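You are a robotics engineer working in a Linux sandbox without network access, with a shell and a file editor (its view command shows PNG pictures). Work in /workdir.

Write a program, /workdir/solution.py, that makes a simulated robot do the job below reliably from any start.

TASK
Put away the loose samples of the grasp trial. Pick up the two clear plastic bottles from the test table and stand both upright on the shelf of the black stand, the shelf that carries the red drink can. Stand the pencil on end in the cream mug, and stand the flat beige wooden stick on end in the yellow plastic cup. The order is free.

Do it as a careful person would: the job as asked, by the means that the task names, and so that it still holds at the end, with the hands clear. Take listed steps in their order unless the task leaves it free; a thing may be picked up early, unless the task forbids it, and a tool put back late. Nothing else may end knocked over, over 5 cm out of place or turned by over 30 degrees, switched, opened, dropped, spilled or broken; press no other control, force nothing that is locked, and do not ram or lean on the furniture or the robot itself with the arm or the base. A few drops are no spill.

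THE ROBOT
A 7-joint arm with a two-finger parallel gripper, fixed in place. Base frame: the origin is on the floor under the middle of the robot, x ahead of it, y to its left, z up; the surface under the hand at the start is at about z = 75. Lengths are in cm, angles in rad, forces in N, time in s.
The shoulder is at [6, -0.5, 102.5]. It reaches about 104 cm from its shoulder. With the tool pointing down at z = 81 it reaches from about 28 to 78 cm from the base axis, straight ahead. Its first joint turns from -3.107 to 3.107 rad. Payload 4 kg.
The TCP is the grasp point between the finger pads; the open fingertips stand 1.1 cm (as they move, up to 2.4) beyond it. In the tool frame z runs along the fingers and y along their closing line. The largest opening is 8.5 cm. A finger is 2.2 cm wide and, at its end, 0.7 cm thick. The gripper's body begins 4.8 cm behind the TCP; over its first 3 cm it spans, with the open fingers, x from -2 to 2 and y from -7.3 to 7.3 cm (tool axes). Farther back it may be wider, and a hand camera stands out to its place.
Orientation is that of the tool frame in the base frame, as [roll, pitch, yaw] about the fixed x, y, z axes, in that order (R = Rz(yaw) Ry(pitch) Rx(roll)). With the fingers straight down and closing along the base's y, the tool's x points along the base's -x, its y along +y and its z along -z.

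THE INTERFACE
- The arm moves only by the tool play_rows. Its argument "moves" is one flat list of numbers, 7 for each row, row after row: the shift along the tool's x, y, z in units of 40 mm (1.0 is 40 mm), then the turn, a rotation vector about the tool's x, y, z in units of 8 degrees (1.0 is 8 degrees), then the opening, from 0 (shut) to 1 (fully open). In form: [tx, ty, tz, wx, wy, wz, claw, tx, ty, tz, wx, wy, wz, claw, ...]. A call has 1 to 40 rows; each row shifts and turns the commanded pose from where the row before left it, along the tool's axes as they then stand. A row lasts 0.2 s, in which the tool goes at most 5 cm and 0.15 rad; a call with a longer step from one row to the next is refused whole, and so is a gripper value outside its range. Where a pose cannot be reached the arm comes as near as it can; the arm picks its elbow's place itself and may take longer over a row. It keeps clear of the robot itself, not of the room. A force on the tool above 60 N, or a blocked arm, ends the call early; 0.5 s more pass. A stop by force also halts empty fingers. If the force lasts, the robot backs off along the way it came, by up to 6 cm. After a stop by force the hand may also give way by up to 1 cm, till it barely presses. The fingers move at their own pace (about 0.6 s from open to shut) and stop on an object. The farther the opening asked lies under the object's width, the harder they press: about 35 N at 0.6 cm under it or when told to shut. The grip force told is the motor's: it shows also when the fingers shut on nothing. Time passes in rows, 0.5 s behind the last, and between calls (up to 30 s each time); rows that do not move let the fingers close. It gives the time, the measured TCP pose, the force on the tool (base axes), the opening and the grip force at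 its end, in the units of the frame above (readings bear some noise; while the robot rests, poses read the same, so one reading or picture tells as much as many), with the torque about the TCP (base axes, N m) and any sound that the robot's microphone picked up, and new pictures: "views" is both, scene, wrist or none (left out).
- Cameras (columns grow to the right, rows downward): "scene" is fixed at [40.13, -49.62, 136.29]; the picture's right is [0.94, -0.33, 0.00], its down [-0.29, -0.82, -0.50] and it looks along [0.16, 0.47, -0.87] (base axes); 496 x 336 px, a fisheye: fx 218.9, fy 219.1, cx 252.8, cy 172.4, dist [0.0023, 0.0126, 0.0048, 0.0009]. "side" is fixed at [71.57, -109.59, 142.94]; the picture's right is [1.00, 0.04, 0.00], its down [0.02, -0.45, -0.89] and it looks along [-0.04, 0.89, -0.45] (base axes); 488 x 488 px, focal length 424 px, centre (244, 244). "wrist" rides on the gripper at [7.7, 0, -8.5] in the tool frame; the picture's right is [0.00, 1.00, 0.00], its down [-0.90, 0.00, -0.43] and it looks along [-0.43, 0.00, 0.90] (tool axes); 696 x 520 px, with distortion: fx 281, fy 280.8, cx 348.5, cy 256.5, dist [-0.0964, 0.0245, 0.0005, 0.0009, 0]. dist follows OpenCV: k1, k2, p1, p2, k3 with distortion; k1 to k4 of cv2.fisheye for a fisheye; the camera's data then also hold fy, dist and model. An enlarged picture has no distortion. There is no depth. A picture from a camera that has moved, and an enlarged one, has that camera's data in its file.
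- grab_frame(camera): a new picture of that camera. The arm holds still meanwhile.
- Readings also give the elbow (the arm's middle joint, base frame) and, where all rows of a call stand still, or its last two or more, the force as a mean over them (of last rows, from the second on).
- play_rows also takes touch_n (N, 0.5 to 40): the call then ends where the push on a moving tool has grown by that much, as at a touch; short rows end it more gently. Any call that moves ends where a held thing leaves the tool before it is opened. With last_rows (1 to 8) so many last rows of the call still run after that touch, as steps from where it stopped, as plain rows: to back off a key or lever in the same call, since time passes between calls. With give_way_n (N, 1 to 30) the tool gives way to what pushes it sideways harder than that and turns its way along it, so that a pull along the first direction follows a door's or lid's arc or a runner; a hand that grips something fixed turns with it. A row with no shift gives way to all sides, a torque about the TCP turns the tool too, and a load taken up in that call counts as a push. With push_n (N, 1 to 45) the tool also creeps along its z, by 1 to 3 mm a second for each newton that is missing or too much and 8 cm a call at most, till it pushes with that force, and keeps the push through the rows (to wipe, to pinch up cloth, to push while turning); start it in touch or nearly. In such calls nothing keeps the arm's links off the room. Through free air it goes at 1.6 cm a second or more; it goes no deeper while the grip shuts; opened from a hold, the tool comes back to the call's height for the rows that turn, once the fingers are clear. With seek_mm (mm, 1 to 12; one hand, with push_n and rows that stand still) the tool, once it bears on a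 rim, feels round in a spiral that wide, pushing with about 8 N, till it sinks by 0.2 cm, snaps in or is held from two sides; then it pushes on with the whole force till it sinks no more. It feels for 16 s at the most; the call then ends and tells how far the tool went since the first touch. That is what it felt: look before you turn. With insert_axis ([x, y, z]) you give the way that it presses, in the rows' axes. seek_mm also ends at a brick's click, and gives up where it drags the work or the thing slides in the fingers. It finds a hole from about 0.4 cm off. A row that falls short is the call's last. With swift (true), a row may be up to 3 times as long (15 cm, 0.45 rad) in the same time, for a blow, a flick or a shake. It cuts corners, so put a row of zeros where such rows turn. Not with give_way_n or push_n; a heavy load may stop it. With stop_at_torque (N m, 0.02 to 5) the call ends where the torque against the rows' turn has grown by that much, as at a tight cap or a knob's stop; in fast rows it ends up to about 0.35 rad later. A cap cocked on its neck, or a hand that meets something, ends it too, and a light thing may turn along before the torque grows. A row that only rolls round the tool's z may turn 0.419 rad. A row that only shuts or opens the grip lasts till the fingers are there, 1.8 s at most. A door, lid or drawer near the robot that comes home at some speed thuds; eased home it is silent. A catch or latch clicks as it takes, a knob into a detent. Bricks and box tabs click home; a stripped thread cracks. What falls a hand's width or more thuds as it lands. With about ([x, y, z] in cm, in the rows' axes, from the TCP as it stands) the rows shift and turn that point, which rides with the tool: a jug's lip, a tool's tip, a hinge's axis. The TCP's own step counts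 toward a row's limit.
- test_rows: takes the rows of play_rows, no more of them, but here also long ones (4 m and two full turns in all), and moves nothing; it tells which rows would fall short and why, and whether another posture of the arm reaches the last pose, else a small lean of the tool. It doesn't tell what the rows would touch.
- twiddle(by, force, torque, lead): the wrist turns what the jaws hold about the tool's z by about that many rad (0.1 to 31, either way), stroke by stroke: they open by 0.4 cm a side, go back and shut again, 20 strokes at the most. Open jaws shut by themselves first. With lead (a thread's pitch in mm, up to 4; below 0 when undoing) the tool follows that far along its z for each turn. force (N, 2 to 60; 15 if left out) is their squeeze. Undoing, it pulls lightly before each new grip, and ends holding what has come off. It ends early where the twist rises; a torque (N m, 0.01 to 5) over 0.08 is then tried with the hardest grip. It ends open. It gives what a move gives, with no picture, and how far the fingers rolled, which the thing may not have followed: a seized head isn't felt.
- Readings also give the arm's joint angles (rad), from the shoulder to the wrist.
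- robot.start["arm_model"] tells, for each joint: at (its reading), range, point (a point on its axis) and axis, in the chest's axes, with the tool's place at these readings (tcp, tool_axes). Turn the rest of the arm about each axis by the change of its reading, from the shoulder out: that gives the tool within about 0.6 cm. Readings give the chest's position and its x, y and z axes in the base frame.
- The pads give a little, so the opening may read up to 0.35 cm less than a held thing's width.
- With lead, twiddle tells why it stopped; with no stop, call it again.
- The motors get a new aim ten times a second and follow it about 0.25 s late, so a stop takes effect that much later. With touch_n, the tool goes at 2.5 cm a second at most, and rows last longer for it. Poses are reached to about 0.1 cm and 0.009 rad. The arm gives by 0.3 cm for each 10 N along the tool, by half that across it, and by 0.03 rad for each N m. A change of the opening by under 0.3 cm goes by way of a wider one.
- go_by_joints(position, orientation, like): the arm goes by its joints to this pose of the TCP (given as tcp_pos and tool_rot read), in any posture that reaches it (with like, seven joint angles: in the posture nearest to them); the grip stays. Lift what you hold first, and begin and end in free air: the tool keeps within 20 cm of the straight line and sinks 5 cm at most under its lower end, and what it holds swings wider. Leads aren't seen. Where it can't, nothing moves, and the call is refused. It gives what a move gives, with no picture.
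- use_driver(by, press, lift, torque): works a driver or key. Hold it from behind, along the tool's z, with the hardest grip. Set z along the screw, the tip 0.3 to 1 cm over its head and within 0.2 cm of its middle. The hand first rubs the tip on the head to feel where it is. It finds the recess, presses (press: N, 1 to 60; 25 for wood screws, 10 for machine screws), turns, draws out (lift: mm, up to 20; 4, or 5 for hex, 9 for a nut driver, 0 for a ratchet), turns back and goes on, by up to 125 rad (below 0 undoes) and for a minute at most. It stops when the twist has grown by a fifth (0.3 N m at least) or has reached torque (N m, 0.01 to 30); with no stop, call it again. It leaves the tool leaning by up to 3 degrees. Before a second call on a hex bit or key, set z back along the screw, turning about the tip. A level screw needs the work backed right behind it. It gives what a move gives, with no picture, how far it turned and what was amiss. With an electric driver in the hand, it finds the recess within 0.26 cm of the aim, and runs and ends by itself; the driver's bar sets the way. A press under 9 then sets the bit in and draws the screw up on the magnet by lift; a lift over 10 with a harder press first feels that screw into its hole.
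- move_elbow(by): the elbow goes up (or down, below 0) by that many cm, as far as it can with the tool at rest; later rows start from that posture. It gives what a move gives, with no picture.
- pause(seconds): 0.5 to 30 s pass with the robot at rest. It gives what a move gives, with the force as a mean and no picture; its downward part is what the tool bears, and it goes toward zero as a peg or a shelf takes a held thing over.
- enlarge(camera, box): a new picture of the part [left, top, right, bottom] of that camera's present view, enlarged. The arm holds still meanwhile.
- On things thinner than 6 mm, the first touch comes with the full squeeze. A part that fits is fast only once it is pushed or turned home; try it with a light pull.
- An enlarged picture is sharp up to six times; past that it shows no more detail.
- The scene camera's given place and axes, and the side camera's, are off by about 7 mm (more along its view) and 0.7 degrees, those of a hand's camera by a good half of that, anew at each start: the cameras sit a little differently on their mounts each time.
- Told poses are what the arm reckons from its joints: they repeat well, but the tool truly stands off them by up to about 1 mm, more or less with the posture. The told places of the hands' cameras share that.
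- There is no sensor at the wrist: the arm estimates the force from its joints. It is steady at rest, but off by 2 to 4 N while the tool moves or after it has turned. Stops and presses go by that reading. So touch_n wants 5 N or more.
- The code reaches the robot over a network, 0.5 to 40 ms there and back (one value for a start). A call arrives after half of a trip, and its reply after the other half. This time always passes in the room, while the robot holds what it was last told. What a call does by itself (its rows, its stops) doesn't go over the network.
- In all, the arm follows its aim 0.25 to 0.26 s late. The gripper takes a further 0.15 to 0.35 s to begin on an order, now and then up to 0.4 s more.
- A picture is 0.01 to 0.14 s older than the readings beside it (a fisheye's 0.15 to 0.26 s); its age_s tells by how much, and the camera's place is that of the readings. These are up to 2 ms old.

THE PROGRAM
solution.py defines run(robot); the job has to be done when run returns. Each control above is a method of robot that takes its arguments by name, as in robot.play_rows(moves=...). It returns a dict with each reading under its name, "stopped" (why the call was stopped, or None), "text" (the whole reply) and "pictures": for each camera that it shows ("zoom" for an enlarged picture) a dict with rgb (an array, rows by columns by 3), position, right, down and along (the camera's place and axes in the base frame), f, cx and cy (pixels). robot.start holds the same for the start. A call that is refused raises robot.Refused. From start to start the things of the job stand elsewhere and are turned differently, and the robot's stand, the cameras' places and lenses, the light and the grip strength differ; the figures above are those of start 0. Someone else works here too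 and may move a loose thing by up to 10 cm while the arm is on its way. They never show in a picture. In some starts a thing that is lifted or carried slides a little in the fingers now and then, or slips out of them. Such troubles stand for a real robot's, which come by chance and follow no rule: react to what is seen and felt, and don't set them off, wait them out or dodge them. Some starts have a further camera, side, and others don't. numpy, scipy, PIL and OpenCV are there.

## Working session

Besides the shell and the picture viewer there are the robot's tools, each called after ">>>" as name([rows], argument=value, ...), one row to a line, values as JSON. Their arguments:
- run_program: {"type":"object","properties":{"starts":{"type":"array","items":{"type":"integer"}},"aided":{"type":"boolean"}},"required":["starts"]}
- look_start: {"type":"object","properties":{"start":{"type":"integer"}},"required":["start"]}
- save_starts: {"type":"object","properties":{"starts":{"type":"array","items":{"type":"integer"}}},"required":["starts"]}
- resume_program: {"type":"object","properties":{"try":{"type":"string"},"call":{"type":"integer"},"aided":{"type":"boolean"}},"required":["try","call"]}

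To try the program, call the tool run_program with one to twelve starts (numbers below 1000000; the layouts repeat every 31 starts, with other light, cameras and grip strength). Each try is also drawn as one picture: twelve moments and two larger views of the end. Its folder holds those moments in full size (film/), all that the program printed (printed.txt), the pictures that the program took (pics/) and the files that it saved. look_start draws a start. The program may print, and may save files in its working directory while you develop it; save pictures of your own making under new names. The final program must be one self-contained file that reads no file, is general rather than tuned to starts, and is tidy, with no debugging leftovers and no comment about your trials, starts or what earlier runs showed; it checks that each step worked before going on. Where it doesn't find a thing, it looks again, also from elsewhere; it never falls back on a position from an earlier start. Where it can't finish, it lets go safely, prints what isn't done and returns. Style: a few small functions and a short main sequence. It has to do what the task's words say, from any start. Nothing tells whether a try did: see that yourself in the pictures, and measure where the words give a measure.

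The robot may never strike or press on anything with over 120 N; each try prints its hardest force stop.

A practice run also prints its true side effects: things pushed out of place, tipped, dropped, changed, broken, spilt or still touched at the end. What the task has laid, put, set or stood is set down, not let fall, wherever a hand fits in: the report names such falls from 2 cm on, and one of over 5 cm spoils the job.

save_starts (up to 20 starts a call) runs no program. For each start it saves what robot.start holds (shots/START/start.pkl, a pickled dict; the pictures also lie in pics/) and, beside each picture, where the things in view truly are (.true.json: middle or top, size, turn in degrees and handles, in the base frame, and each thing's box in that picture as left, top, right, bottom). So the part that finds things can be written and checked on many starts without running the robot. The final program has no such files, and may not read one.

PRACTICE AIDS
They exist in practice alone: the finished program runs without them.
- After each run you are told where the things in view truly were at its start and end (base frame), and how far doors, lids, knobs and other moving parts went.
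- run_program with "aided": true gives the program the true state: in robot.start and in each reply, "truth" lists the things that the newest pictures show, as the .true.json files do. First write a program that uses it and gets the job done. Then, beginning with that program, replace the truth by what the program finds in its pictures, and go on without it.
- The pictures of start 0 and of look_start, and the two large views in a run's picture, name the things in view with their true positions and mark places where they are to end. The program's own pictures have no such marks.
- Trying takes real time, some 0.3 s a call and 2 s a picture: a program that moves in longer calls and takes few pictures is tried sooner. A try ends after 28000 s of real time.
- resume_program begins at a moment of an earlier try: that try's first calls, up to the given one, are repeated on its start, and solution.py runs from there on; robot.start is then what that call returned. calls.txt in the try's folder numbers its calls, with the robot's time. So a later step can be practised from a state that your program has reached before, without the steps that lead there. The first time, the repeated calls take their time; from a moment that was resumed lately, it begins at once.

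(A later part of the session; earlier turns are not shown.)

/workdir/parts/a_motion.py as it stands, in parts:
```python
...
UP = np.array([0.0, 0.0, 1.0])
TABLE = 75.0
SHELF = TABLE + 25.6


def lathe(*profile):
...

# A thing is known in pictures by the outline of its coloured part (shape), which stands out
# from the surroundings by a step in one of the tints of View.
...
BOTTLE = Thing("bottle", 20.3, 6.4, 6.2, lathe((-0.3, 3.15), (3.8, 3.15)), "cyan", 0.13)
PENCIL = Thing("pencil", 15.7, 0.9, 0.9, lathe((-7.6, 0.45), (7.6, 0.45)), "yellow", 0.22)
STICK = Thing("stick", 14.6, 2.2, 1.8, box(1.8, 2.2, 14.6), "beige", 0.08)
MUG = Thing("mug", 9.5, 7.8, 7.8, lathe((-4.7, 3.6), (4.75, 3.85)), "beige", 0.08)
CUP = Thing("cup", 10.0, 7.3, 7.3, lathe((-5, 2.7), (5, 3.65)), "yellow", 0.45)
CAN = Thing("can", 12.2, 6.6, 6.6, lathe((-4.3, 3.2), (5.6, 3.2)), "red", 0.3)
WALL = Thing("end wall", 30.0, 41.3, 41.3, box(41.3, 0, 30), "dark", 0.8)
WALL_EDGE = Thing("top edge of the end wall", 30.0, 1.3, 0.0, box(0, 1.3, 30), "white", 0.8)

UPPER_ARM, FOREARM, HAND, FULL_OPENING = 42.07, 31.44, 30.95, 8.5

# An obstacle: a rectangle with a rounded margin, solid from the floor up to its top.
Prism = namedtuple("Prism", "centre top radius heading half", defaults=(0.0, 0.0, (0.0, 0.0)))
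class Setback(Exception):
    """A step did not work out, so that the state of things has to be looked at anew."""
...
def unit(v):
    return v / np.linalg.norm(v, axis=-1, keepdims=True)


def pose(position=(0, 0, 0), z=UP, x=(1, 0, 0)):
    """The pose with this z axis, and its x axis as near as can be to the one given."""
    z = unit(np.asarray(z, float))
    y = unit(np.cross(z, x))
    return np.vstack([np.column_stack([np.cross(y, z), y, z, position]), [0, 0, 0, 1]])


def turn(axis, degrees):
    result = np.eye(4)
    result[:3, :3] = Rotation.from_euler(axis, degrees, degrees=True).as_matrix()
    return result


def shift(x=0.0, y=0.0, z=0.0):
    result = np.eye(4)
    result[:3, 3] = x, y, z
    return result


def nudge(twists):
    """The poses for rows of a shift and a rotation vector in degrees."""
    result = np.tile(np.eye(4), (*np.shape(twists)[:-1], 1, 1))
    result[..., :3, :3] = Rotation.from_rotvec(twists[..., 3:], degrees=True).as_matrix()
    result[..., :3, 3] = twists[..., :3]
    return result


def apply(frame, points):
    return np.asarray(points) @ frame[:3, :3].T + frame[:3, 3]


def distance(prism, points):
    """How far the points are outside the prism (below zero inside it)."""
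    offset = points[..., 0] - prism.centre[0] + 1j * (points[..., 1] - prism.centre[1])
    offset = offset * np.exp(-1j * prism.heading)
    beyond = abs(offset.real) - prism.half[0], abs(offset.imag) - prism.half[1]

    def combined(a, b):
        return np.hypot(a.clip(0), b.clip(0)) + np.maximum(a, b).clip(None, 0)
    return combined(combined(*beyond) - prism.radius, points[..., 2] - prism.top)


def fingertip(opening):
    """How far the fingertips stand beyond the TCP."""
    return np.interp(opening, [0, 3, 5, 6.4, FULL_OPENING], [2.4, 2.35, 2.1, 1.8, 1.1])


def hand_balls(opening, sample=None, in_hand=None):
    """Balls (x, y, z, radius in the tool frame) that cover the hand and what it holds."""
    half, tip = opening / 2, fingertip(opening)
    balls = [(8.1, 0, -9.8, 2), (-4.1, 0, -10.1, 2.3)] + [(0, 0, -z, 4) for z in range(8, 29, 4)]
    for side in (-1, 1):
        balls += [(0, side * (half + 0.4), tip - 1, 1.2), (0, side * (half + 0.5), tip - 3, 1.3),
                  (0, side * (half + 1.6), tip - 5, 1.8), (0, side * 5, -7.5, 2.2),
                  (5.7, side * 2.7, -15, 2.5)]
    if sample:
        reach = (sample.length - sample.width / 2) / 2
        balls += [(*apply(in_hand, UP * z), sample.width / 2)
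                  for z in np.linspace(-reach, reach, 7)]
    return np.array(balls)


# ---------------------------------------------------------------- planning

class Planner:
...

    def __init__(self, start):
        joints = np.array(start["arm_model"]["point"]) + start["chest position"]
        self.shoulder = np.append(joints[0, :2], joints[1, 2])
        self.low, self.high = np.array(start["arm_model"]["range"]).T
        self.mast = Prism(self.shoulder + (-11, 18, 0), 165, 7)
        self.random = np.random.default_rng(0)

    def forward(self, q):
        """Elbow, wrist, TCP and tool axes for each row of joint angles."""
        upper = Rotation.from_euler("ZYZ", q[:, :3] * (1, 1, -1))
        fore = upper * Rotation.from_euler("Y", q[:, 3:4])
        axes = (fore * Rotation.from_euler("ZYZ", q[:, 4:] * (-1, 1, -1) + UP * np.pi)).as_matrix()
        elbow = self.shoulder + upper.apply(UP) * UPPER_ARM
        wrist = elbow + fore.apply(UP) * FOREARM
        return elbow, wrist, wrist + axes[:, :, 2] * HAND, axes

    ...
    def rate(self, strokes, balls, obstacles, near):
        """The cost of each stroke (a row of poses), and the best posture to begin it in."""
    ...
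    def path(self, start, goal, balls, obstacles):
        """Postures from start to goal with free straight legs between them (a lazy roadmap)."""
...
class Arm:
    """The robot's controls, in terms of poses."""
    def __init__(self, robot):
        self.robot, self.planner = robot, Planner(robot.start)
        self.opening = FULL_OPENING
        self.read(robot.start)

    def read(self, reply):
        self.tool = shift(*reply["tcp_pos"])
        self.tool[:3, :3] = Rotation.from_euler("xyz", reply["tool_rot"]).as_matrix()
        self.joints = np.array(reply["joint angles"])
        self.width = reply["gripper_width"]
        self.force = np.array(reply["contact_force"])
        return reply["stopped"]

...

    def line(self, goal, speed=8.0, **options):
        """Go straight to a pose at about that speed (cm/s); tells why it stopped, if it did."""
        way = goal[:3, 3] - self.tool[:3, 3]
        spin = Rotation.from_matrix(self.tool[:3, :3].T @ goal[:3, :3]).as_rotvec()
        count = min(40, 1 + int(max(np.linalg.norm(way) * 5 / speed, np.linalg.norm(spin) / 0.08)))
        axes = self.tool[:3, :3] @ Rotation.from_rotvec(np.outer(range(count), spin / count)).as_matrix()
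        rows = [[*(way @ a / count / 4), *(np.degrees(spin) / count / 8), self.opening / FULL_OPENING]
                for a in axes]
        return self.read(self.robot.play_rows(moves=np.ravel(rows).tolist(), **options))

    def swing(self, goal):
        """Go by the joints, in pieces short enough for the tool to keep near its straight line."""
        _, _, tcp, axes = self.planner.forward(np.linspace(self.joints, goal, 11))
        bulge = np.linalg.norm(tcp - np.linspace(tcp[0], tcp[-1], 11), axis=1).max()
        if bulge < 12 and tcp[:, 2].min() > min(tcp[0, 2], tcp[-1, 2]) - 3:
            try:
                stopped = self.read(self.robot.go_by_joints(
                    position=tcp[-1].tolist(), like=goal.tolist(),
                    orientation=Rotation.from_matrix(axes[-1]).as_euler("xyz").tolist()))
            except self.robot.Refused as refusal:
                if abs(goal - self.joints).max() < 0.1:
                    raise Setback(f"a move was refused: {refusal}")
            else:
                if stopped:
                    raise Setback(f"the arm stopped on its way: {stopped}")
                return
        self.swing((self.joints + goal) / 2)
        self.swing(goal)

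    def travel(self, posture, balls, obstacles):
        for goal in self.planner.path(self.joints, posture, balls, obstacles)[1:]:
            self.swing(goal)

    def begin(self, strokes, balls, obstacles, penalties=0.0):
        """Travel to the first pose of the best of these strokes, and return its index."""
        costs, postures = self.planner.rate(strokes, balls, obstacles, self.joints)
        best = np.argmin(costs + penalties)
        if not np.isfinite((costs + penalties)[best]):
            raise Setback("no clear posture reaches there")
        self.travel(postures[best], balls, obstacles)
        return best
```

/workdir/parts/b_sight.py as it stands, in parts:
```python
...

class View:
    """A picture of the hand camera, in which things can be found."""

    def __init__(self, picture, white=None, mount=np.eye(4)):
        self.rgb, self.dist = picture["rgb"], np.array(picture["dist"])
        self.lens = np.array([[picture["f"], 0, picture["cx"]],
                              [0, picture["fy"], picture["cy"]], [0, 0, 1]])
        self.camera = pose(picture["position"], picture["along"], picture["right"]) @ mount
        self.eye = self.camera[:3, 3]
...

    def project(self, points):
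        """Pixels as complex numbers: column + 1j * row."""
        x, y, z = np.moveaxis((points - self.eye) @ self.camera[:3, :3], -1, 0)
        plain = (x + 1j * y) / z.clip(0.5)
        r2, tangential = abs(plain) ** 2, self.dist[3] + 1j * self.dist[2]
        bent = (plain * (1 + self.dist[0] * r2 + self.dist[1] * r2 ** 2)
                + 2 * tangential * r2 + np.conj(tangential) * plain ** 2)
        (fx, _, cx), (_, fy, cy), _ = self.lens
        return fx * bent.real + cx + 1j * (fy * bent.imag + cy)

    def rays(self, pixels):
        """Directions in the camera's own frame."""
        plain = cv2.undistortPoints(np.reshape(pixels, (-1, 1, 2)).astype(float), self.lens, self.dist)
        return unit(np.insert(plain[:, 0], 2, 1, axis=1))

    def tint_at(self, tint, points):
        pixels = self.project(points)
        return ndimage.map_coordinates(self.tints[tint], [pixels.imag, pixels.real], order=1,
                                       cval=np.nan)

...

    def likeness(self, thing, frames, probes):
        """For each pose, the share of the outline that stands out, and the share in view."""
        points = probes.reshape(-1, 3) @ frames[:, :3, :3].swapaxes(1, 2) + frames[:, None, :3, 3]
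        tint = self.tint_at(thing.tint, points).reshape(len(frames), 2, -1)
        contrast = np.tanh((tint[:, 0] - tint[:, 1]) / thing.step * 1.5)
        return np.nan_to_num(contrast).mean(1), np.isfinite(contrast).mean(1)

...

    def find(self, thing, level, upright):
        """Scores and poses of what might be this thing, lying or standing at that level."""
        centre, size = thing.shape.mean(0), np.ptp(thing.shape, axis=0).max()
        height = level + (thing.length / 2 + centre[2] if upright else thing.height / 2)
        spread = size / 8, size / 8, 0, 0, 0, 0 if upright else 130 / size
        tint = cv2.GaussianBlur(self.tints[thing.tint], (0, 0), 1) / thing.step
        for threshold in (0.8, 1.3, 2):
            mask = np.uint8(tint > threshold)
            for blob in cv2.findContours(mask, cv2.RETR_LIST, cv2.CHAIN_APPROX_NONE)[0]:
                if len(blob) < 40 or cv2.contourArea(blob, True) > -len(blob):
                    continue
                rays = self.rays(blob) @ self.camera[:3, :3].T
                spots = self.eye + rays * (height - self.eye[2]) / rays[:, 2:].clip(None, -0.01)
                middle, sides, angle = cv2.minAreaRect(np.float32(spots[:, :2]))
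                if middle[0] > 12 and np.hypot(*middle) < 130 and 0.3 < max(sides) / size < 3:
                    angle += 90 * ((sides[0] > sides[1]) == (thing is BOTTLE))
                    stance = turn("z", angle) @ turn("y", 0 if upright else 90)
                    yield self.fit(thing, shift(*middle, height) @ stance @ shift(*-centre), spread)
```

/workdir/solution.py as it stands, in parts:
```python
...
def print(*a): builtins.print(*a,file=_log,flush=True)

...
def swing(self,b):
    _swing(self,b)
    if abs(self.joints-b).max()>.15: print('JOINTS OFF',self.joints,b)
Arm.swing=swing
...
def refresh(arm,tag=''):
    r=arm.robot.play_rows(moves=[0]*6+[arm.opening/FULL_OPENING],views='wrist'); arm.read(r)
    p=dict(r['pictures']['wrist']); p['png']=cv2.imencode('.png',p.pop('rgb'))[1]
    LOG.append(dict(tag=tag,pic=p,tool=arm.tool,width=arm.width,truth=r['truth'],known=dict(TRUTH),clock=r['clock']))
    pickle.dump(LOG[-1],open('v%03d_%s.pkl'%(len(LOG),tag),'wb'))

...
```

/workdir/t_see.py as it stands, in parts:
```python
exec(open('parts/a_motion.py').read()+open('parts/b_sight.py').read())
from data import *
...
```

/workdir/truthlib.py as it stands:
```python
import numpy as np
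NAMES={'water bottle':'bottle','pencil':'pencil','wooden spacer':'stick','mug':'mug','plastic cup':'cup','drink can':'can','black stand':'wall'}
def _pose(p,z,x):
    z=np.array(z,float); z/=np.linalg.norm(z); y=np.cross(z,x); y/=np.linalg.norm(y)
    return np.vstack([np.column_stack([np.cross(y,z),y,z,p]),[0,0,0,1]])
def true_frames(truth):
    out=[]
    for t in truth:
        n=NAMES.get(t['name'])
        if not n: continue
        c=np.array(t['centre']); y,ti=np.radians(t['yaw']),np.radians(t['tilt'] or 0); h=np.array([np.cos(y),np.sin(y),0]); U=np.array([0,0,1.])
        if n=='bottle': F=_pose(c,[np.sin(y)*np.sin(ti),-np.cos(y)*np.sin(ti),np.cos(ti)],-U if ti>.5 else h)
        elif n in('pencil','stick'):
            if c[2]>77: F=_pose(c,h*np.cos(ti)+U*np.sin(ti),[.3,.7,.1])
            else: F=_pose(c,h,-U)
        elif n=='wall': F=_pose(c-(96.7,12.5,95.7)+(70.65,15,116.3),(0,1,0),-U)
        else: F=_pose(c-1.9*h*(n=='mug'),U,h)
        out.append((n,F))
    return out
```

```bash
cd /workdir && python3 - <<'E'
s=open('parts/a_motion.py').read()
a=s.index('def hand_balls'); b=s.index('# ---------------------------------------------------------------- planning')
s=s[:a]+'''def hand_balls(opening, sample=None, hold=None):
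    """Balls (x, y, z, radius in the tool frame) that cover the hand and what it holds."""
    half, tip = opening / 2, fingertip(opening)
    balls = [(8.1, 0, -9.8, 2), (-4.1, 0, -10.1, 2.3)] + [(0, 0, -z, 4) for z in range(9, 30, 4)]
    for side in (-1, 1):
        balls += [(x, side * (half + 0.35), tip - z, 0.7) for x in (-0.6, 0.6) for z in (0.5, 1.7)]
        balls += [(0, side * (half + 0.5), tip - 3.2, 1.3), (0, side * (half + 1.6), tip - 5, 1.8),
                  (0, side * (4.2 + half / 5), -7.5, 2.2), (5.7, side * 2.7, -15, 2.5)]
    if sample:
        reach = (sample.length - sample.width / 2) / 2
        balls += [(*apply(np.linalg.inv(hold), UP * z), sample.width / 2)
                  for z in np.linspace(-reach, reach, 7)]
    return np.array(balls)


'''+s[b:]
a=s.index('    def line('); b=s.index('    def swing(')
s=s[:a]+'''    def holds(self):
        return self.opening == 0 and self.width > 0.4

    def line(self, goal, speed=8.0, **options):
        """Go straight towards a pose at about that speed (cm/s); tells whether it got there."""
        way = goal[:3, 3] - self.tool[:3, 3]
        spin = Rotation.from_matrix(self.tool[:3, :3].T @ goal[:3, :3]).as_rotvec(degrees=True)
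        count = min(40, 1 + int(max(np.linalg.norm(way) * 5 / speed, np.linalg.norm(spin) / 3)))
        turned = Rotation.from_rotvec(np.outer(range(count), spin / count), degrees=True)
        rows = [[*(way @ axes / count / 4), *(spin / count / 8), self.opening / FULL_OPENING]
                for axes in self.tool[:3, :3] @ turned.as_matrix()]
        held = self.holds()
        stopped = self.read(self.robot.play_rows(moves=np.ravel(rows).tolist(), **options))
        if held and not self.holds():
            raise Setback("it slipped out of the fingers")
        return not stopped and apart(self.tool, goal) < 0.8

    def go(self, goal):
        if not self.line(goal):
            raise Setback("the hand did not get where it was sent")

    def feel(self, goal, early, beyond=0.0):
        """Go to a pose or beyond it, till a touch; one may come at most that early."""
        way = unit(goal[:3, 3] - self.tool[:3, 3])
        for _ in range(2):
            if (apart(self.tool, goal) < early + 1
                    or self.line(shift(*-way * (early + 0.5)) @ goal, 2.5, touch_n=7)):
                self.line(shift(*way * beyond) @ goal, 1.0, touch_n=5.5)
            if (goal[:3, 3] - self.tool[:3, 3]) @ way < early:
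                return
            self.go(shift(*-way) @ self.tool)
        raise Setback("something is in the way")

'''+s[b:]
s=s.replace('''def distance(prism''','''def apart(a, b):
    return np.linalg.norm(a[:3, 3] - b[:3, 3])


def distance(prism''')
s=s.replace('        self.force = np.array(reply["contact_force"])\n','')
a=s.index('    def travel(')
s=s[:a]+'''    def begin(self, strokes, obstacles, penalties=0.0, load=()):
        """Travel to the first pose of the best of these strokes, and return its index."""
        opening = self.width + 2 if load else self.opening
        costs, postures = self.planner.rate(strokes, hand_balls(opening), obstacles, self.joints)
        best = np.argmin(costs + penalties)
        if not np.isfinite((costs + penalties)[best]):
            raise Setback("no clear posture of the arm reaches there")
        balls = hand_balls(self.width, *load)
        for goal in self.planner.path(self.joints, postures[best], balls, obstacles)[1:]:
            self.swing(goal)
        return best
'''
open('parts/a_motion.py','w').write(s)

s=open('parts/b_sight.py').read()
a=s.index('    def __init__'); b=s.index('    def project')
s=s[:a]+'''    def __init__(self, picture, white, mount=np.eye(4)):
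        self.dist = np.array(picture["dist"])
        self.lens = np.array([[picture["f"], 0, picture["cx"]],
                              [0, picture["fy"], picture["cy"]], [0, 0, 1]])
        self.camera = pose(picture["position"], picture["along"], picture["right"]) @ mount
        self.eye = self.camera[:3, 3]
        self.rgb = picture["rgb"][:int(picture["cy"] + 0.17 * picture["fy"])]  # above the fingers
        smooth = cv2.GaussianBlur(np.float32(self.rgb / white), (0, 0), 0.8)
        red, green, blue = cv2.split(np.log(smooth + 0.06))
        warmth, lit = red - blue, np.clip(2 * (green + 1.5), 0, 1)
        pale = 3 * (0.42 - cv2.dilate(warmth, np.ones((5, 5))))
        self.tints = {"yellow": warmth.clip(0) * lit,
                      "beige": np.minimum(warmth, pale).clip(0) * lit,
                      "cyan": np.minimum(green - red, -warmth).clip(0) * lit,
                      "red": red - green, "blue": blue - green, "dark": -green,
                      "white": cv2.morphologyEx(green, cv2.MORPH_TOPHAT, np.ones((25, 25)))}

'''+s[b:]
a=s.index('    def likeness'); b=s.index('    def find')
s=s[:a]+'''    def likeness(self, thing, frames):
        """For each of some like poses, the shares of the outline that stand out and are in view."""
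        probes = self.probes(thing, frames[0]).reshape(-1, 3)
        points = probes @ frames[:, :3, :3].swapaxes(1, 2) + frames[:, None, :3, 3]
        tint = self.tint_at(thing.tint, points).reshape(len(frames), 2, -1)
        contrast = np.tanh((tint[:, 0] - tint[:, 1]) / thing.step * 1.5)
        return np.array([np.nan_to_num(contrast).mean(1), np.isfinite(contrast).mean(1)])

    def profile(self, tint, frame, heights, radius):
        """The tint along the near side of a cylinder round this frame's z axis."""
        front = unit(apply(np.linalg.inv(frame), self.eye) * (1, 1, 0)) * radius
        arc = np.array([apply(turn("z", angle), front) for angle in range(-40, 41, 10)])
        tints = self.tint_at(tint, apply(frame, arc[:, None] + np.outer(heights, UP)))
        return np.nan_to_num(np.median(tints, axis=0))

'''+s[b:]
s=s.replace('"""Scores and poses of what might be this thing, lying','"""Matches for what might be this thing, lying')
s=s.replace("yield self.fit(thing, shift","yield fit([self], thing, shift")
s=s.replace("class View:",'''Match = namedtuple("Match", "score thing frame")
SURE = 0.55


class View:''')
s+='''

def fit(views, thing, frame, spread=(1.2, 1.2, 0, 0, 0, 6), pivot=None):
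    """The best match near this pose, which is shifted and turned in the pivot's axes."""
    if pivot is None:
        pivot = shift(*apply(frame, thing.shape.mean(0)))
    offset, random = np.linalg.inv(pivot) @ frame, np.random.default_rng(0)
    twists = random.normal(0, spread, (400, 6)) * np.linspace(0, 1.5, 400)[:, None]
    for scale in 0.4 * 0.62 ** np.arange(7):
        frames = pivot @ nudge(twists) @ offset
        scores, in_view = sum(view.likeness(thing, frames) for view in views)
        order = np.argsort(-scores)
        twists = np.repeat(twists[order[:8]], 10, axis=0)
        twists[1:] += random.normal(0, spread, (79, 6)) * scale
    return Match(scores[order[0]] / max(in_view[order[0]], 0.7), thing, frames[order[0]])


def groups(matches):
    """The good matches, gathered by place, with the best of each place first."""
    matches = sorted((m for m in matches if m.score > SURE), key=lambda m: -m.score)
    while matches:
        yield [m for m in matches if apart(m.frame, matches[0].frame) < 5]
        matches = [m for m in matches if apart(m.frame, matches[0].frame) >= 5]


def locate(views, thing, *stances):
    """Matches for a thing in any of these stances, first those that most views agree on."""
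    matches = [group[0] for view in views
               for group in groups(m for stance in stances for m in view.find(thing, *stance))]
    ranked = sorted(groups(matches), key=lambda group: -sum(m.score - SURE for m in group))
    return [group[0] for group in ranked]


def cap_first(views, bottle):
    """The match of a bottle the right way round: the label is bluer at the end near the cap."""
    ends = sum(view.profile("blue", bottle.frame, (0.1, 3.6), 3.15) for view in views)
    if ends[1] > ends[0] or bottle.frame[2, 2] > 0.5:
        return bottle
    return bottle._replace(frame=bottle.frame @ shift(*2 * BOTTLE.shape.mean(0)) @ turn("x", 180))


def by_cap(view, bottle):
    """Labels sit at various heights, so set a bottle's match by the dark line under its cap."""
    offsets = np.linspace(-1.1, 1.1, 45)
    below, line, *cap = (view.profile("dark", bottle.frame, z + offsets, CAP_WIDTH / 2)
                         for z in (8.45, 8.85, 9.25, 9.7))
    offset = offsets[np.argmax(3 * line - below - 2 * np.max(cap, axis=0))]
    thing = bottle.thing._replace(shape=bottle.thing.shape - UP * offset)
    return Match(bottle.score, thing, bottle.frame @ shift(z=offset))


def by_handle(views, mug):
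    """The match of the mug, turned so that its x axis points to the handle."""
    handle = np.array([(5.3, 0, 3.0), (6.6, 0, 1.8), (7.1, 0, 0), (6.6, 0, -1.5)])
    frames = [mug.frame @ turn("z", angle) for angle in range(0, 360, 5)]
    points = np.array([apply(frame, handle) for frame in frames])
    votes = sum(np.nansum(view.tint_at(MUG.tint, points).clip(0, 0.12) - 0.06, 1) for view in views)
    return mug._replace(frame=frames[np.argmax(votes)])


def find_stand(views):
    """The stand's frame: at the front foot of its near wall, x along the shelf and y into it."""
    walls = []
    for view in views:
        for edge, *_ in groups(view.find(WALL_EDGE, TABLE + WALL.height, False)):
            frame = pose(edge.frame[:3, 3] - UP * WALL.height / 2, edge.frame[:3, 2], -UP)
            walls.append(fit([view], WALL, frame, (1, 2.5, 0, 0, 0, 2)))
    for wall, *_ in groups(walls):
        normal = wall.frame[:3, 1] * np.sign(wall.frame[:3, 1] @ wall.frame[:3, 3])
        return pose(wall.frame[:3, 3], UP, normal) @ shift(0, -WALL.length / 2, -WALL.height / 2)


def stands_in(views, sample, vessel):
    """How well the top end of a sample is seen sticking out of a vessel."""
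    end = sample._replace(shape=np.maximum(sample.shape, (-9, -9, sample.length / 2 - 4.5)),
                          step=1.5 * sample.step)
    foot = shift(*vessel.frame[:2, 3], TABLE + 0.5)
    return fit(views, end, foot @ shift(z=sample.length / 2), (0.7, 0.7, 0.3, 12, 12, 30), foot).score


def table_colour(pictures):
    pixels = np.vstack([picture["rgb"].reshape(-1, 3) for picture in pictures])
    return np.median(pixels[pixels[:, 1] >= np.percentile(pixels[:, 1], 80)], axis=0)


def mount_error(views):
    """How the camera sits off its told place, such that rays to like features meet."""
    sift, features, pairs = cv2.SIFT_create(contrastThreshold=0.02), [], []
    for view in views:
        points, descriptors = sift.detectAndCompute(np.ascontiguousarray(view.rgb), None)
        if len(points) > 1:
            features.append((view.camera, view.rays([p.pt for p in points]), descriptors))
    for (a, rays_a, marks_a), (b, rays_b, marks_b) in itertools.combinations(features, 2):
        alike = [best for best, second in cv2.BFMatcher().knnMatch(marks_a, marks_b, k=2)
                 if best.distance < 0.7 * second.distance]
        pairs.append((a, rays_a[[m.queryIdx for m in alike]], b, rays_b[[m.trainIdx for m in alike]]))

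    def misses(twist):
        result = [twist / 0.3]
        for a, rays_a, b, rays_b in pairs:
            step = np.linalg.inv(a @ nudge(twist)) @ b @ nudge(twist)
            rays_b = rays_b @ step[:3, :3].T
            normals = np.cross(unit(step[:3, 3]), [rays_a, rays_b])
            result.append(700 * (normals[0] * rays_b).sum(1) / np.sqrt((normals ** 2).sum((0, 2))))
        return np.concatenate(result)
    rough = optimize.least_squares(misses, np.zeros(6), loss="cauchy", f_scale=4).x
    return nudge(optimize.least_squares(misses, rough, loss="cauchy").x)
'''
open('parts/b_sight.py','w').write(s)
s=open('parts/a_motion.py').read()
s=s.replace("SHELF = TABLE + 25.6\n","SHELF = TABLE + 25.6\nCAP_WIDTH = 3.1\n")
open('parts/a_motion.py','w').write(s)
E
cat > parts/c_task.py <<'E'


# ---------------------------------------------------------------- the scene

def lookout(bearing, reach, height, lean=0, roll=0):
    """A pose of the hand over the table, leaning outwards, with the camera on the far side."""
    return (turn("z", bearing) @ shift(reach, 0, TABLE + height) @ turn("y", -lean)
            @ pose(z=-UP) @ turn("z", roll))


def prism_of(match):
    thing, centre, axis = match.thing, match.frame[:3, 3], match.frame[:3, 2]
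    if axis[2] > 0.5:
        return Prism(centre, centre[2] + thing.length / 2, thing.width / 2)
    return Prism(centre, centre[2] + thing.height / 2, thing.width / 2,
                 np.arctan2(axis[1], axis[0]), ((thing.length - thing.width) / 2, 0))


class Scene:
    """Where things are, as last seen."""

    LOOKOUTS = [lookout(35, 46, 47, 10), lookout(-5, 44, 45, 10), lookout(-50, 48, 47, 10),
                lookout(-30, 68, 45, 28), pose((52, -32, 127), (0.7, 0.35, -0.55), UP)]
    OTHER_LOOKOUTS = [pose((58, -42, 130), (0.5, 0.55, -0.5), UP), lookout(-35, 62, 38, -10, 180),
                      lookout(-25, 52, 35, 0, 90), lookout(20, 44, 40, 0, 90)]
    # The stand and what is built up round it: x range, y range and height in the stand's frame.
    FIXTURES = {"end wall": ((0, 1.3), (0, 30), WALL.height),
                "shelf": ((0, 53), (0, 30), SHELF - TABLE),
                "base plate": ((0, 53), (-5, 0), 2),
                "far wall and computer": ((51.5, 70), (-60, 30), 50),
                "overhanging desk": ((7, 70), (-120, -54), 50),
                "rail and power supply": ((-18, 70), (-120, -56), 13),
                "toys": ((-24, 70), (48, 120), 9),
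                "signal box": ((-24, -20), (-30, -19), 2.5),
                "power box": ((-24, -20), (-54, -43), 2.5)}

    def __init__(self, arm):
        self.arm, self.stand = arm, None
        self.landmarks, self.loose, self.shelved, self.filled = {}, [], [], []
        pictures = self.tour(self.LOOKOUTS + self.OTHER_LOOKOUTS)
        self.white = table_colour(pictures)
        self.mount = mount_error([View(picture, self.white) for picture in pictures])
        self.interpret(pictures)

    def picture(self):
        return self.arm.robot.grab_frame(camera="wrist")["pictures"]["wrist"]

    def look(self):
        return View(self.picture(), self.white, self.mount)

    def tour(self, lookouts):
        pictures = []
        for place in lookouts:
            if self.arm.reaches([place], self.obstacles()):
                self.arm.begin([[place]], self.obstacles())
                pictures.append(self.picture())
        return pictures

    def survey(self):
        """Look round, and from further places too if anything is not accounted for."""
        pictures = self.tour(self.LOOKOUTS)
        if not self.interpret(pictures):
            self.interpret(pictures + self.tour(self.OTHER_LOOKOUTS))

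    def interpret(self, pictures):
        """Take the state of things from these pictures; tells whether all were found."""
        views = [View(picture, self.white, self.mount) for picture in pictures]
        if self.stand is None:
            self.stand = find_stand(views)
        for thing, level in (MUG, TABLE), (CUP, TABLE), (CAN, SHELF):
            for match in locate(views, thing, (level, True))[:1]:
                self.landmarks[thing.name] = by_handle(views, match) if thing is MUG else match
        self.loose, self.shelved, self.filled = [], [], []
        for match in locate(views, BOTTLE, *itertools.product((TABLE, SHELF), (False, True)))[:2]:
            on_shelf = match.frame[2, 3] > SHELF + BOTTLE.height
            (self.shelved if on_shelf else self.loose).append(cap_first(views, match))
        self.loose.sort(key=lambda match: np.hypot(*match.frame[:2, 3]))
        for sample in PENCIL, STICK:
            vessel = self.landmarks.get(VESSELS[sample.name].name)
            if vessel and stands_in(views, sample, vessel) > SURE:
                self.filled.append(vessel.thing.name)
            else:
                self.loose += locate(views, sample, (TABLE, False))[:1]
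        return (self.stand is not None and len(self.landmarks) == 3
                and len(self.loose + self.shelved + self.filled) == 4)

    def obstacles(self):
        prisms = [prism_of(match) for match in [*self.landmarks.values(), *self.loose, *self.shelved]]
        for name in self.filled:
            prisms.append(Prism(self.landmarks[name].frame[:3, 3], TABLE + 16.5, 6))
        if MUG.name in self.landmarks:
            prisms.append(block(self.landmarks[MUG.name].frame, (0, 7.8), (-1.2, 1.2), 8.7))
        if self.stand is None:
            return prisms + [block(np.eye(4), (66, 130), (-22, 40), WALL.height),
                             Prism((0, 0), TABLE + 22, 300)]
        return prisms + [block(self.stand, *extent) for extent in self.FIXTURES.values()]

    def goals(self, sample):
        """The poses in which a sample may be set down, and a penalty for each."""
        if sample.name in VESSELS:
            vessel = self.landmarks.get(VESSELS[sample.name].name)
            if vessel is None:
                raise Setback(f"the {VESSELS[sample.name].name} is not to be seen")
            spot = shift(*vessel.frame[:2, 3], TABLE + VESSEL_FLOOR + sample.length / 2)
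            return [spot @ turn("z", heading) for heading in range(0, 360, 15)], 0.0
        goals, penalties, obstacles = [], [], self.obstacles()
        for along, inward in itertools.product(np.arange(7, 33, 2), (5, 7, 11)):
            spot = apply(self.stand, (along, inward, SHELF - TABLE + sample.length / 2))
            gap = min(distance(prism, spot) for prism in obstacles) - sample.width / 2
            for heading in range(0, 91, 10) if gap > 1.5 else ():
                goals.append(shift(*spot) @ turn("z", heading))
                penalties.append(6 / min(gap, 6) + 0.3 * abs(along - (12 if self.shelved else 25)))
        return goals, np.array(penalties)

    def undone(self):
        return ["a bottle does not stand on the shelf"] * (2 - len(self.shelved)) + [
            f"the {name} does not stand in the {vessel.name}"
            for name, vessel in VESSELS.items() if vessel.name not in self.filled]


# ---------------------------------------------------------------- the job

def hold_for(sample, lean):
    """The tool's pose in a sample's frame: near its top and leaning that way, camera footwards."""
    if sample.name in VESSELS:
        height = VESSELS[sample.name].length + 2.7 - VESSEL_FLOOR - sample.length / 2
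        room = sample.height / 2 - 0.15 - 1.1 * np.sin(np.radians(lean))  # over the table
        back = fingertip(sample.width) - room / np.cos(np.radians(lean))
    else:
        height, back = 9.5, 0.9  # by the cap, since the thin body would not bear the grip
    return shift(z=height) @ turn("y", 90 + lean) @ shift(z=-back)


def placing_stroke(sample, goal, hold):
    """Tool poses: to look from, over the goal, at the goal and drawn back."""
    there = [goal @ hold, goal @ hold @ shift(z=-4), goal @ hold @ shift(z=-8)]
    if sample.name in VESSELS:
        return [goal @ shift(-9, 6, 14) @ hold_for(sample, 45), goal @ shift(z=12) @ hold, *there]
    return [goal @ shift(z=4.5) @ hold, goal @ shift(z=3) @ hold, *there]


def hover_over(scene, match):
    """Go near a sample, in line for a grasp that also serves to put it away."""
    arm, sample, obstacles = scene.arm, match.thing, scene.obstacles()
    if sample.name in VESSELS:
        spins, leans = [np.eye(4), turn("x", 180)], (25, 15, 35, 45, 8)
    else:
        rolls = range(0, 360, 15) if match.frame[2, 2] > 0.5 else range(-40, 41, 5)
        spins, leans = [turn("z", roll) for roll in rolls], (10, 3, -4, 18, 26, 34, 42)
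    goals, extra = scene.goals(sample)
    options, strokes, penalties = [], [], []
    for lean in leans:
        hold = hold_for(sample, lean)
        placing = arm.planner.rate([placing_stroke(sample, goal, hold) for goal in goals],
                                   hand_balls(arm.opening), obstacles, arm.joints)[0]
        for spin in spins:
            grasp = match.frame @ spin @ hold
            options.append((spin, hold))
            strokes.append([grasp @ shift(z=-HOVER), grasp @ shift(z=-4), grasp, shift(z=3) @ grasp])
            penalties.append(min(placing + extra) + abs(lean - leans[0]) / 15 + 8 * grasp[2, 1] ** 2)
    return options[arm.begin(strokes, obstacles, np.array(penalties), avoid=[prism_of(match)])]


def pick_up(scene, match):
    """Grasp a sample and lift it; returns it as seen from near, and the hold on it."""
    arm = scene.arm
    width = CAP_WIDTH if match.thing is BOTTLE else match.thing.width
    arm.grip(width + 1.7)
    spin, hold = hover_over(scene, match)
    view = scene.look()
    match = fit([view], match.thing, match.frame, (1.2, 1.2, 0, 0, 0, 5 * (match.frame[2, 2] < 0.5)))
    if match.score < SURE:
        raise Setback("it is not where it was seen")
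    if match.thing is BOTTLE:
        match = by_cap(view, match)
    grasp = match.frame @ spin @ hold
    arm.go(grasp @ shift(z=-7))
    arm.feel(grasp, early=0.5)
    near = fit([scene.look()], match.thing, match.frame)
    if near.score < 0.4 or apart(near.frame, match.frame) > 1.2:
        raise Setback("it is not between the fingers")
    arm.grip(0)
    if abs(arm.width - width) > 0.55:
        raise Setback("the fingers did not shut on it")
    arm.origin = arm.tool, (match.thing, hold)
    arm.go(shift(z=3) @ grasp)
    arm.go(shift(z=2) @ grasp @ shift(z=-HOVER))
    return match.thing, hold


def carry(scene, sample, hold):
    """Bring the held sample near its goal; returns the goal and the hold as they are seen there."""
    arm = scene.arm
    for _ in range(3):
        goals, penalties = scene.goals(sample)
        strokes = [placing_stroke(sample, goal, hold) for goal in goals]
        best = arm.begin(strokes, scene.obstacles(), penalties, load=(sample, hold))
        view = scene.look()
        held = fit([view], sample, arm.tool @ np.linalg.inv(hold), (0.6, 0.1, 0.3, 0, 6, 0), arm.tool)
        if held.score > 0.4:
            hold = np.linalg.inv(held.frame) @ arm.tool
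        if sample.name in VESSELS:
            _, vessel, frame = scene.landmarks[VESSELS[sample.name].name]
            seen = max([fit([view], vessel, frame, (1.2, 1.2, 0, 0, 0, 0)), *view.find(vessel, TABLE, True)],
                       key=lambda match: match.score)
            if seen.score < SURE:
                raise Setback(f"the {vessel.name} is not where it was seen")
            scene.landmarks[vessel.name] = seen._replace(frame=pose(seen.frame[:3, 3], UP, frame[:3, 0]))
        goal = scene.goals(sample)[0][best]
        if apart(goal, goals[best]) < 2 and arm.reaches(placing_stroke(sample, goal, hold), scene.obstacles()):
            return goal, hold
    raise Setback("things keep shifting")


def set_down(scene, sample, goal, hold):
    arm = scene.arm
    arm.go(placing_stroke(sample, goal, hold)[1])
    arm.feel(goal @ hold, early=1.8, beyond=0.4 if sample is PENCIL else 1.2)
    if sample.name in VESSELS:
        _, vessel, frame = scene.landmarks[VESSELS[sample.name].name]
        seen = fit([scene.look()], vessel, frame, (1.2, 1.2, 0, 0, 0, 0))
        if seen.score < 0.4 or apart(seen.frame, frame) > 2:
            raise Setback(f"it is not inside the {vessel.name}")
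    if sample is PENCIL:  # lean it towards the rim, so that it does not fall against it
        foot = goal @ shift(z=-sample.length / 2)
        arm.go(foot @ turn("y", 13) @ np.linalg.inv(foot) @ arm.tool)
    arm.let_go()


def recover(scene):
    """Free the hand, laying back what it has lifted."""
    arm = scene.arm
    if arm.holds() and arm.origin:
        grasp, load = arm.origin
        try:
            arm.line(shift(z=np.clip(TABLE + 25 - arm.tool[2, 3], 3, 12)) @ arm.tool)
            arm.begin([[grasp @ shift(z=-HOVER), grasp]], scene.obstacles(), load=load)
            arm.go(shift(z=3) @ grasp)
            arm.feel(grasp, early=2.5)
        except Setback:
            if arm.holds():
                arm.line(shift(z=TABLE - arm.tool[2, 3]) @ arm.tool, touch_n=6)
    if arm.opening < FULL_OPENING:
        arm.let_go()


def run(robot):
    scene = Scene(Arm(robot))
    tries = {BOTTLE.name: 8, PENCIL.name: 5, STICK.name: 5}
    while scene.stand is not None:
        waiting = [match for match in scene.loose if tries[match.thing.name]]
        if not waiting:
            break
        match = waiting[0]
        tries[match.thing.name] -= 1
        scene.loose = [other for other in scene.loose if other is not match]
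        try:
            sample, hold = pick_up(scene, match)
            set_down(scene, sample, *carry(scene, sample, hold))
        except Setback as setback:
            print(f"Setback with the {match.thing.name}: {setback}.")
            recover(scene)
        scene.survey()
    print("Not done: " + "; ".join(scene.undone()) if scene.undone() else "All samples are put away.")
E
python3 - <<'E'
s=open('/workdir/parts/a_motion.py').read()
s=s.replace('''def fingertip(''','''def block(frame, xs, ys, height):
    """The obstacle that stands on the table over these ranges of a level frame."""
    return Prism(apply(frame, (np.mean(xs), np.mean(ys), 0)), TABLE + height, 0,
                 np.arctan2(frame[1, 0], frame[0, 0]), (np.ptp(xs) / 2, np.ptp(ys) / 2))


def fingertip(''')
s=s.replace('''
UPPER_ARM, FOREARM''','''VESSELS, VESSEL_FLOOR = {PENCIL.name: MUG, STICK.name: CUP}, 0.55

HOVER = 11.0
UPPER_ARM, FOREARM''',1)
s=s.replace("self.opening = FULL_OPENING\n        self.read","self.opening, self.origin = FULL_OPENING, None\n        self.read")
a=s.index('    def begin(')
s=s[:a]+'''    def rate(self, strokes, obstacles):
        balls = hand_balls(self.opening or self.width + 2)
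        return self.planner.rate(strokes, balls, obstacles, self.joints)

    def reaches(self, stroke, obstacles):
        return np.isfinite(self.rate([stroke], obstacles)[0][0])

    def begin(self, strokes, obstacles, penalties=0.0, load=(), avoid=()):
        """Travel to the first pose of the best of these strokes, and return its index."""
        costs, postures = self.rate(strokes, obstacles)
        best = np.argmin(costs + penalties)
        if not np.isfinite((costs + penalties)[best]):
            raise Setback("no clear posture of the arm reaches there")
        balls = hand_balls(self.width, *load)
        for goal in self.planner.path(self.joints, postures[best], balls, [*obstacles, *avoid])[1:]:
            self.swing(goal)
        return best

    def let_go(self):
        """Open the fingers, draw back along them and open fully."""
        self.origin = None
        if self.opening == 0:
            self.grip(min(max(self.width, 2) + 2, FULL_OPENING))
        self.line(self.tool @ shift(z=-8))
        self.grip(FULL_OPENING)
'''
open('/workdir/parts/a_motion.py','w').write(s)
s=open('/workdir/parts/c_task.py').read()
s=s.replace('''arm.planner.rate([placing_stroke(sample, goal, hold) for goal in goals],
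                                   hand_balls(arm.opening), obstacles, arm.joints)[0]''','''arm.rate([placing_stroke(sample, goal, hold) for goal in goals], obstacles)[0]''')
s=s.replace('''        arm.go(foot @ turn("y", 13) @ np.linalg.inv(foot) @ arm.tool)
    arm.let_go()
''','''        arm.go(foot @ turn("y", 13) @ np.linalg.inv(foot) @ arm.tool)
    scene.loose.append(Match(1.0, sample, arm.tool @ np.linalg.inv(hold)))
    arm.let_go()
''')
open('/workdir/parts/c_task.py','w').write(s)
E
cat > parts/dev.py <<'E'


# ---- development harness
import pickle as _pk, time as _time, traceback as _tb
np.set_printoptions(precision=2,suppress=True,linewidth=200)
_log=open('log.txt','w'); _S=dict(clock=0,n=0,truth=[],t0=_time.process_time())
def log(*a): print('%6.1f'%_S['clock'],*a,file=_log,flush=True)
#TRUTHLIB
def _err(m):
    c=m.frame[:3,3]; T=[F for n,F in _S['truth'] if n==m.thing.name]
    if not T: return ''
    F=min(T,key=lambda F:np.linalg.norm(F[:3,3]-c))
    return 'err %s ang %.1f'%(c-F[:3,3],np.degrees(np.arccos(min(1,abs(F[:3,2]@m.frame[:3,2])))))
class _Robot:
    def __init__(s,r): s.r=r; s.start=r.start; s.Refused=r.Refused
    def __getattr__(s,name):
        def call(**k):
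            try: rep=getattr(s.r,name)(**k)
            except s.Refused as e: log('REFUSED',name,str(e)[:60]); raise
            _S['clock']=rep.get('clock',_S['clock'])
            if rep.get('stopped') or rep.get('heard'): log('STOP',name,str(rep.get('stopped'))[:50],rep.get('heard'),rep.get('tcp_pos'))
            if name=='go_by_joints' and abs(np.subtract(rep['joint angles'],k['like'])).max()>.15 and not rep['stopped']: log('JOINTS OFF',rep['joint angles'],np.array(k['like']))
            if 'truth' in rep: _S['truth']=true_frames(rep['truth'])
            if name=='grab_frame':
                tag=[f.name for f in _tb.extract_stack() if f.name in('tour','pick_up','carry','set_down')][-1]; _S['n']+=1
                p=dict(rep['pictures']['wrist']); p['png']=cv2.imencode('.png',p.pop('rgb'))[1]
                _pk.dump(dict(tag=tag,pic=p,tool=_S['arm'].tool,truth=rep.get('truth',[]),clock=_S['clock']),open('v%03d_%s.pkl'%(_S['n'],tag),'wb'))
            return rep
        return call
_fit=fit
def fit(views,thing,frame,*a):
    m=_fit(views,thing,frame,*a); who=_tb.extract_stack()[-2].name
    if who not in('find','find_stand'):
        d=np.linalg.inv(frame)@m.frame
        log('fit',who,'v%d'%_S['n'],thing.name,'%.2f'%m.score,'d',d[:3,3],'%.1f'%np.degrees(np.arccos(min(1,d[2,2]))),_err(m) if who!='stands_in' else '')
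    return m
_interpret=Scene.interpret
def interpret(s,pics):
    t=_time.process_time(); r=_interpret(s,pics)
    _pk.dump((s.white,s.mount),open('cal.pkl','wb'))
    f=lambda m:'%s %.2f %s'%(m.thing.name,m.score,m.frame[:3,3].round(1))
    log('SURVEY v%d'%_S['n'],len(pics),r,'%.0fs'%(_time.process_time()-t),'stand',None if s.stand is None else (s.stand[:2,3],s.stand[1,0].round(3)),'|',*map(f,s.landmarks.values()),'| loose',*map(f,s.loose),'| shelved',*map(f,s.shelved),s.filled)
    return r
Scene.interpret=interpret
_grip=Arm.grip
def grip(s,o):
    _grip(s,o)
    if o==0: log('shut',s.width,s.tool[:3,3],s.tool[:3,2])
Arm.grip=grip
_init=Arm.__init__
def init(s,r): _S['arm']=s; _init(s,r)
Arm.__init__=init
_sb=Setback.__init__
Setback.__init__=lambda s,*a:(log('SETBACK',*a),_sb(s,*a))[1]
_run=run
def run(robot):
    _run(_Robot(robot)); log('cpu %.0f'%(_time.process_time()-_S['t0']))
E
cat > build.sh <<'E'
#!/bin/sh
cd /workdir
cat parts/a_motion.py parts/b_sight.py parts/c_task.py > core.py
cp core.py solution.py
[ "$1" = dev ] && sed -e '/#TRUTHLIB/r truthlib.py' parts/dev.py >> solution.py
python3 -c "import core"
E
chmod +x build.sh; ./build.sh dev; cat > t_look.py <<'E'
from core import *
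import pickle
np.set_printoptions(precision=2,suppress=True,linewidth=200)
class R: start=pickle.load(open('shots/0/start.pkl','rb'))
arm=Arm(R); sc=Scene.__new__(Scene); sc.landmarks,sc.loose,sc.shelved,sc.filled={},[],[],[]
for st in (None,shift(70,0,75),shift(70,-20,75),shift(75,-5,75)):
    sc.stand=st
    c,q=arm.rate([[p] for p in sc.LOOKOUTS+sc.OTHER_LOOKOUTS],sc.obstacles()); print(c)
print(q); print(hold_for(BOTTLE,10))
print({(tuple(np.round(s['tcp_pos'])),tuple(np.round(s['joint angles'],1))) for s in [pickle.load(open('shots/%d/start.pkl'%i,'rb')) for i in range(40)]}.__len__())
E
python3 t_look.py
```

```text
[1.18 1.04 1.26 1.01 1.27  inf  inf 0.8  0.91]
[1.18 1.04 1.26 1.01 1.27  inf  inf 0.8  0.91]
[1.18 1.04 1.26 1.01 1.27  inf  inf 0.8  0.91]
[1.18 1.04 1.26 1.01 1.27  inf  inf 0.8  0.91]
[[ 0.71  0.13  0.    1.17  0.02  1.66 -0.09]
 [-0.1   0.04  0.    1.34 -0.    1.59  0.02]
 [-0.99  0.21  0.    1.07 -0.02  1.68  0.11]
 [-0.59  0.43  0.    0.92 -0.03  1.3   0.06]
 [-1.31  0.47 -0.45  0.99 -0.74  1.52  1.35]
 [  nan   nan   nan   nan   nan   nan   nan]
 [  nan   nan   nan   nan   nan   nan   nan]
 [-0.49  0.37  0.    1.22  0.    1.55 -1.52]
 [ 0.4   0.17  0.    1.34  0.    1.63 -1.62]]
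[[-0.17  0.    0.98 -0.89]
 [ 0.    1.    0.    0.  ]
 [-0.98  0.   -0.17  9.66]
 [ 0.    0.    0.    1.  ]]
38
```

```bash
cd /workdir && sed -i 's/pose((58, -42, 130), (0.5, 0.55, -0.5), UP), lookout(-35, 62, 38, -10, 180)/pose((59, -35, 124), (0.65, 0.5, -0.45), UP), lookout(-35, 58, 38, -5, 155)/' parts/c_task.py && ./build.sh dev && python3 t_look.py | head -4; python3 -c "
import pickle,numpy as np
S=[pickle.load(open('shots/%d/start.pkl'%i,'rb')) for i in range(40)]
for k in ('tcp_pos','joint angles','chest position'): a=np.array([s[k] for s in S]); print(a.min(0),a.max(0))"
```

```text
[1.18 1.04 1.26 1.01 1.27 1.53 2.48 0.8  0.91]
[1.18 1.04 1.26 1.01 1.27 1.53 2.48 0.8  0.91]
[1.18 1.04 1.26 1.01 1.27 1.53 2.48 0.8  0.91]
[1.18 1.04 1.26 1.01 1.27 1.53 2.48 0.8  0.91]
[ 17.64 -33.22 118.07] [ 41.52  28.34 126.45]
[-2.197 -0.49  -1.752  1.009 -0.435  1.714 -2.875] [2.227 0.408 1.361 1.442 0.496 1.997 2.843]
[-2.0000e-02 -2.0000e-02  1.0245e+02] [2.0000e-02 2.0000e-02 1.0251e+02]
```

>>> run_program(starts=[0,2], aided=true)

```text
start 0: the program ran to its end; ended at 47 s after 24 calls; force stops 0; side effects: none; picture: runs/010_start0/film.png
truly, at the start (base frame, cm): water bottle middle [69.4, -34.9, 78.1], turned -121.0 degrees; black stand shelf top [96.8, 14.8, 100.6], turned -90.0 degrees; water bottle middle [83.1, -19.7, 78.1], turned -21.0 degrees; pencil middle [26.2, 11.1, 75.5], turned -144.0 degrees; mug middle [60.8, 30.3, 79.7], turned -168.0 degrees; black stand middle [96.7, 12.5, 95.7], turned -90.0 degrees; wooden spacer middle [29.6, -44.7, 75.9], turned -88.0 degrees; plastic cup middle [57.7, 9.3, 80.0], turned 91.0 degrees
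truly, at the end (base frame, cm): water bottle middle [69.4, -34.9, 78.1], turned -121.0 degrees; black stand shelf top [96.8, 14.8, 100.6], turned -90.0 degrees; water bottle middle [83.1, -19.7, 78.1], turned -21.0 degrees; pencil middle [26.2, 11.1, 75.5], turned -144.0 degrees; mug middle [60.8, 30.3, 79.7], turned -168.0 degrees; black stand middle [96.7, 12.5, 95.7], turned -90.0 degrees; wooden spacer middle [29.6, -44.7, 75.9], turned -88.0 degrees; plastic cup middle [57.7, 9.3, 80.0], turned 91.0 degrees
Not done: a bottle does not stand on the shelf; a bottle does not stand on the shelf; the pencil does not stand in the mug; the stick does not stand in the cup

start 2: the program ran to its end; ended at 600 s after 278 calls; force stops 0; side effects: none; picture: runs/010_start2/film.png
truly, at the start (base frame, cm): water bottle middle [69.4, -54.9, 78.1], turned -121.0 degrees; black stand shelf top [96.7, -5.2, 100.6], turned -90.0 degrees; water bottle middle [83.1, -39.7, 78.1], turned -21.0 degrees; pencil middle [32.7, -15.0, 75.5], turned -175.0 degrees; mug middle [40.1, -3.9, 79.7], turned -4.0 degrees; black stand middle [96.7, -7.5, 95.7], turned -90.0 degrees; wooden spacer middle [39.4, -55.8, 75.9], turned -125.0 degrees; plastic cup middle [66.3, -12.3, 80.0], turned -7.0 degrees
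truly, at the end (base frame, cm): water bottle middle [97.5, -14.9, 110.7], turned 115.0 degrees; black stand shelf top [96.7, -5.2, 100.6], turned -90.0 degrees; water bottle middle [81.7, -13.6, 110.7], turned 59.0 degrees; pencil middle [38.8, -2.5, 82.2], turned -107.0 degrees; mug middle [40.1, -3.9, 79.7], turned -4.0 degrees; black stand middle [96.7, -7.5, 95.7], turned -90.0 degrees; wooden spacer middle [66.9, -12.2, 82.7], turned 14.0 degrees; plastic cup middle [66.3, -12.3, 80.0], turned -7.0 degrees; bottle cap middle [81.7, -13.6, 120.6], turned 59.0 degrees
truly, parts that move: turntable run button slides from 0 (shut) to 2 (open) mm: -0 at the start, -0 to -0 on the way, -0 at the end; rail carriage slides from 0 (shut) to 90 (open) mm: 0 at the start, 0 to 0 on the way, 0 at the end
Setback with the pencil: it slipped out of the fingers.
Setback with the pencil: no clear posture of the arm reaches there.
Setback with the pencil: no clear posture of the arm reaches there.
Setback with the pencil: it is not where it was seen.
Setback with the stick: it is not between the fingers.
Not done: the pencil does not stand in the mug
```

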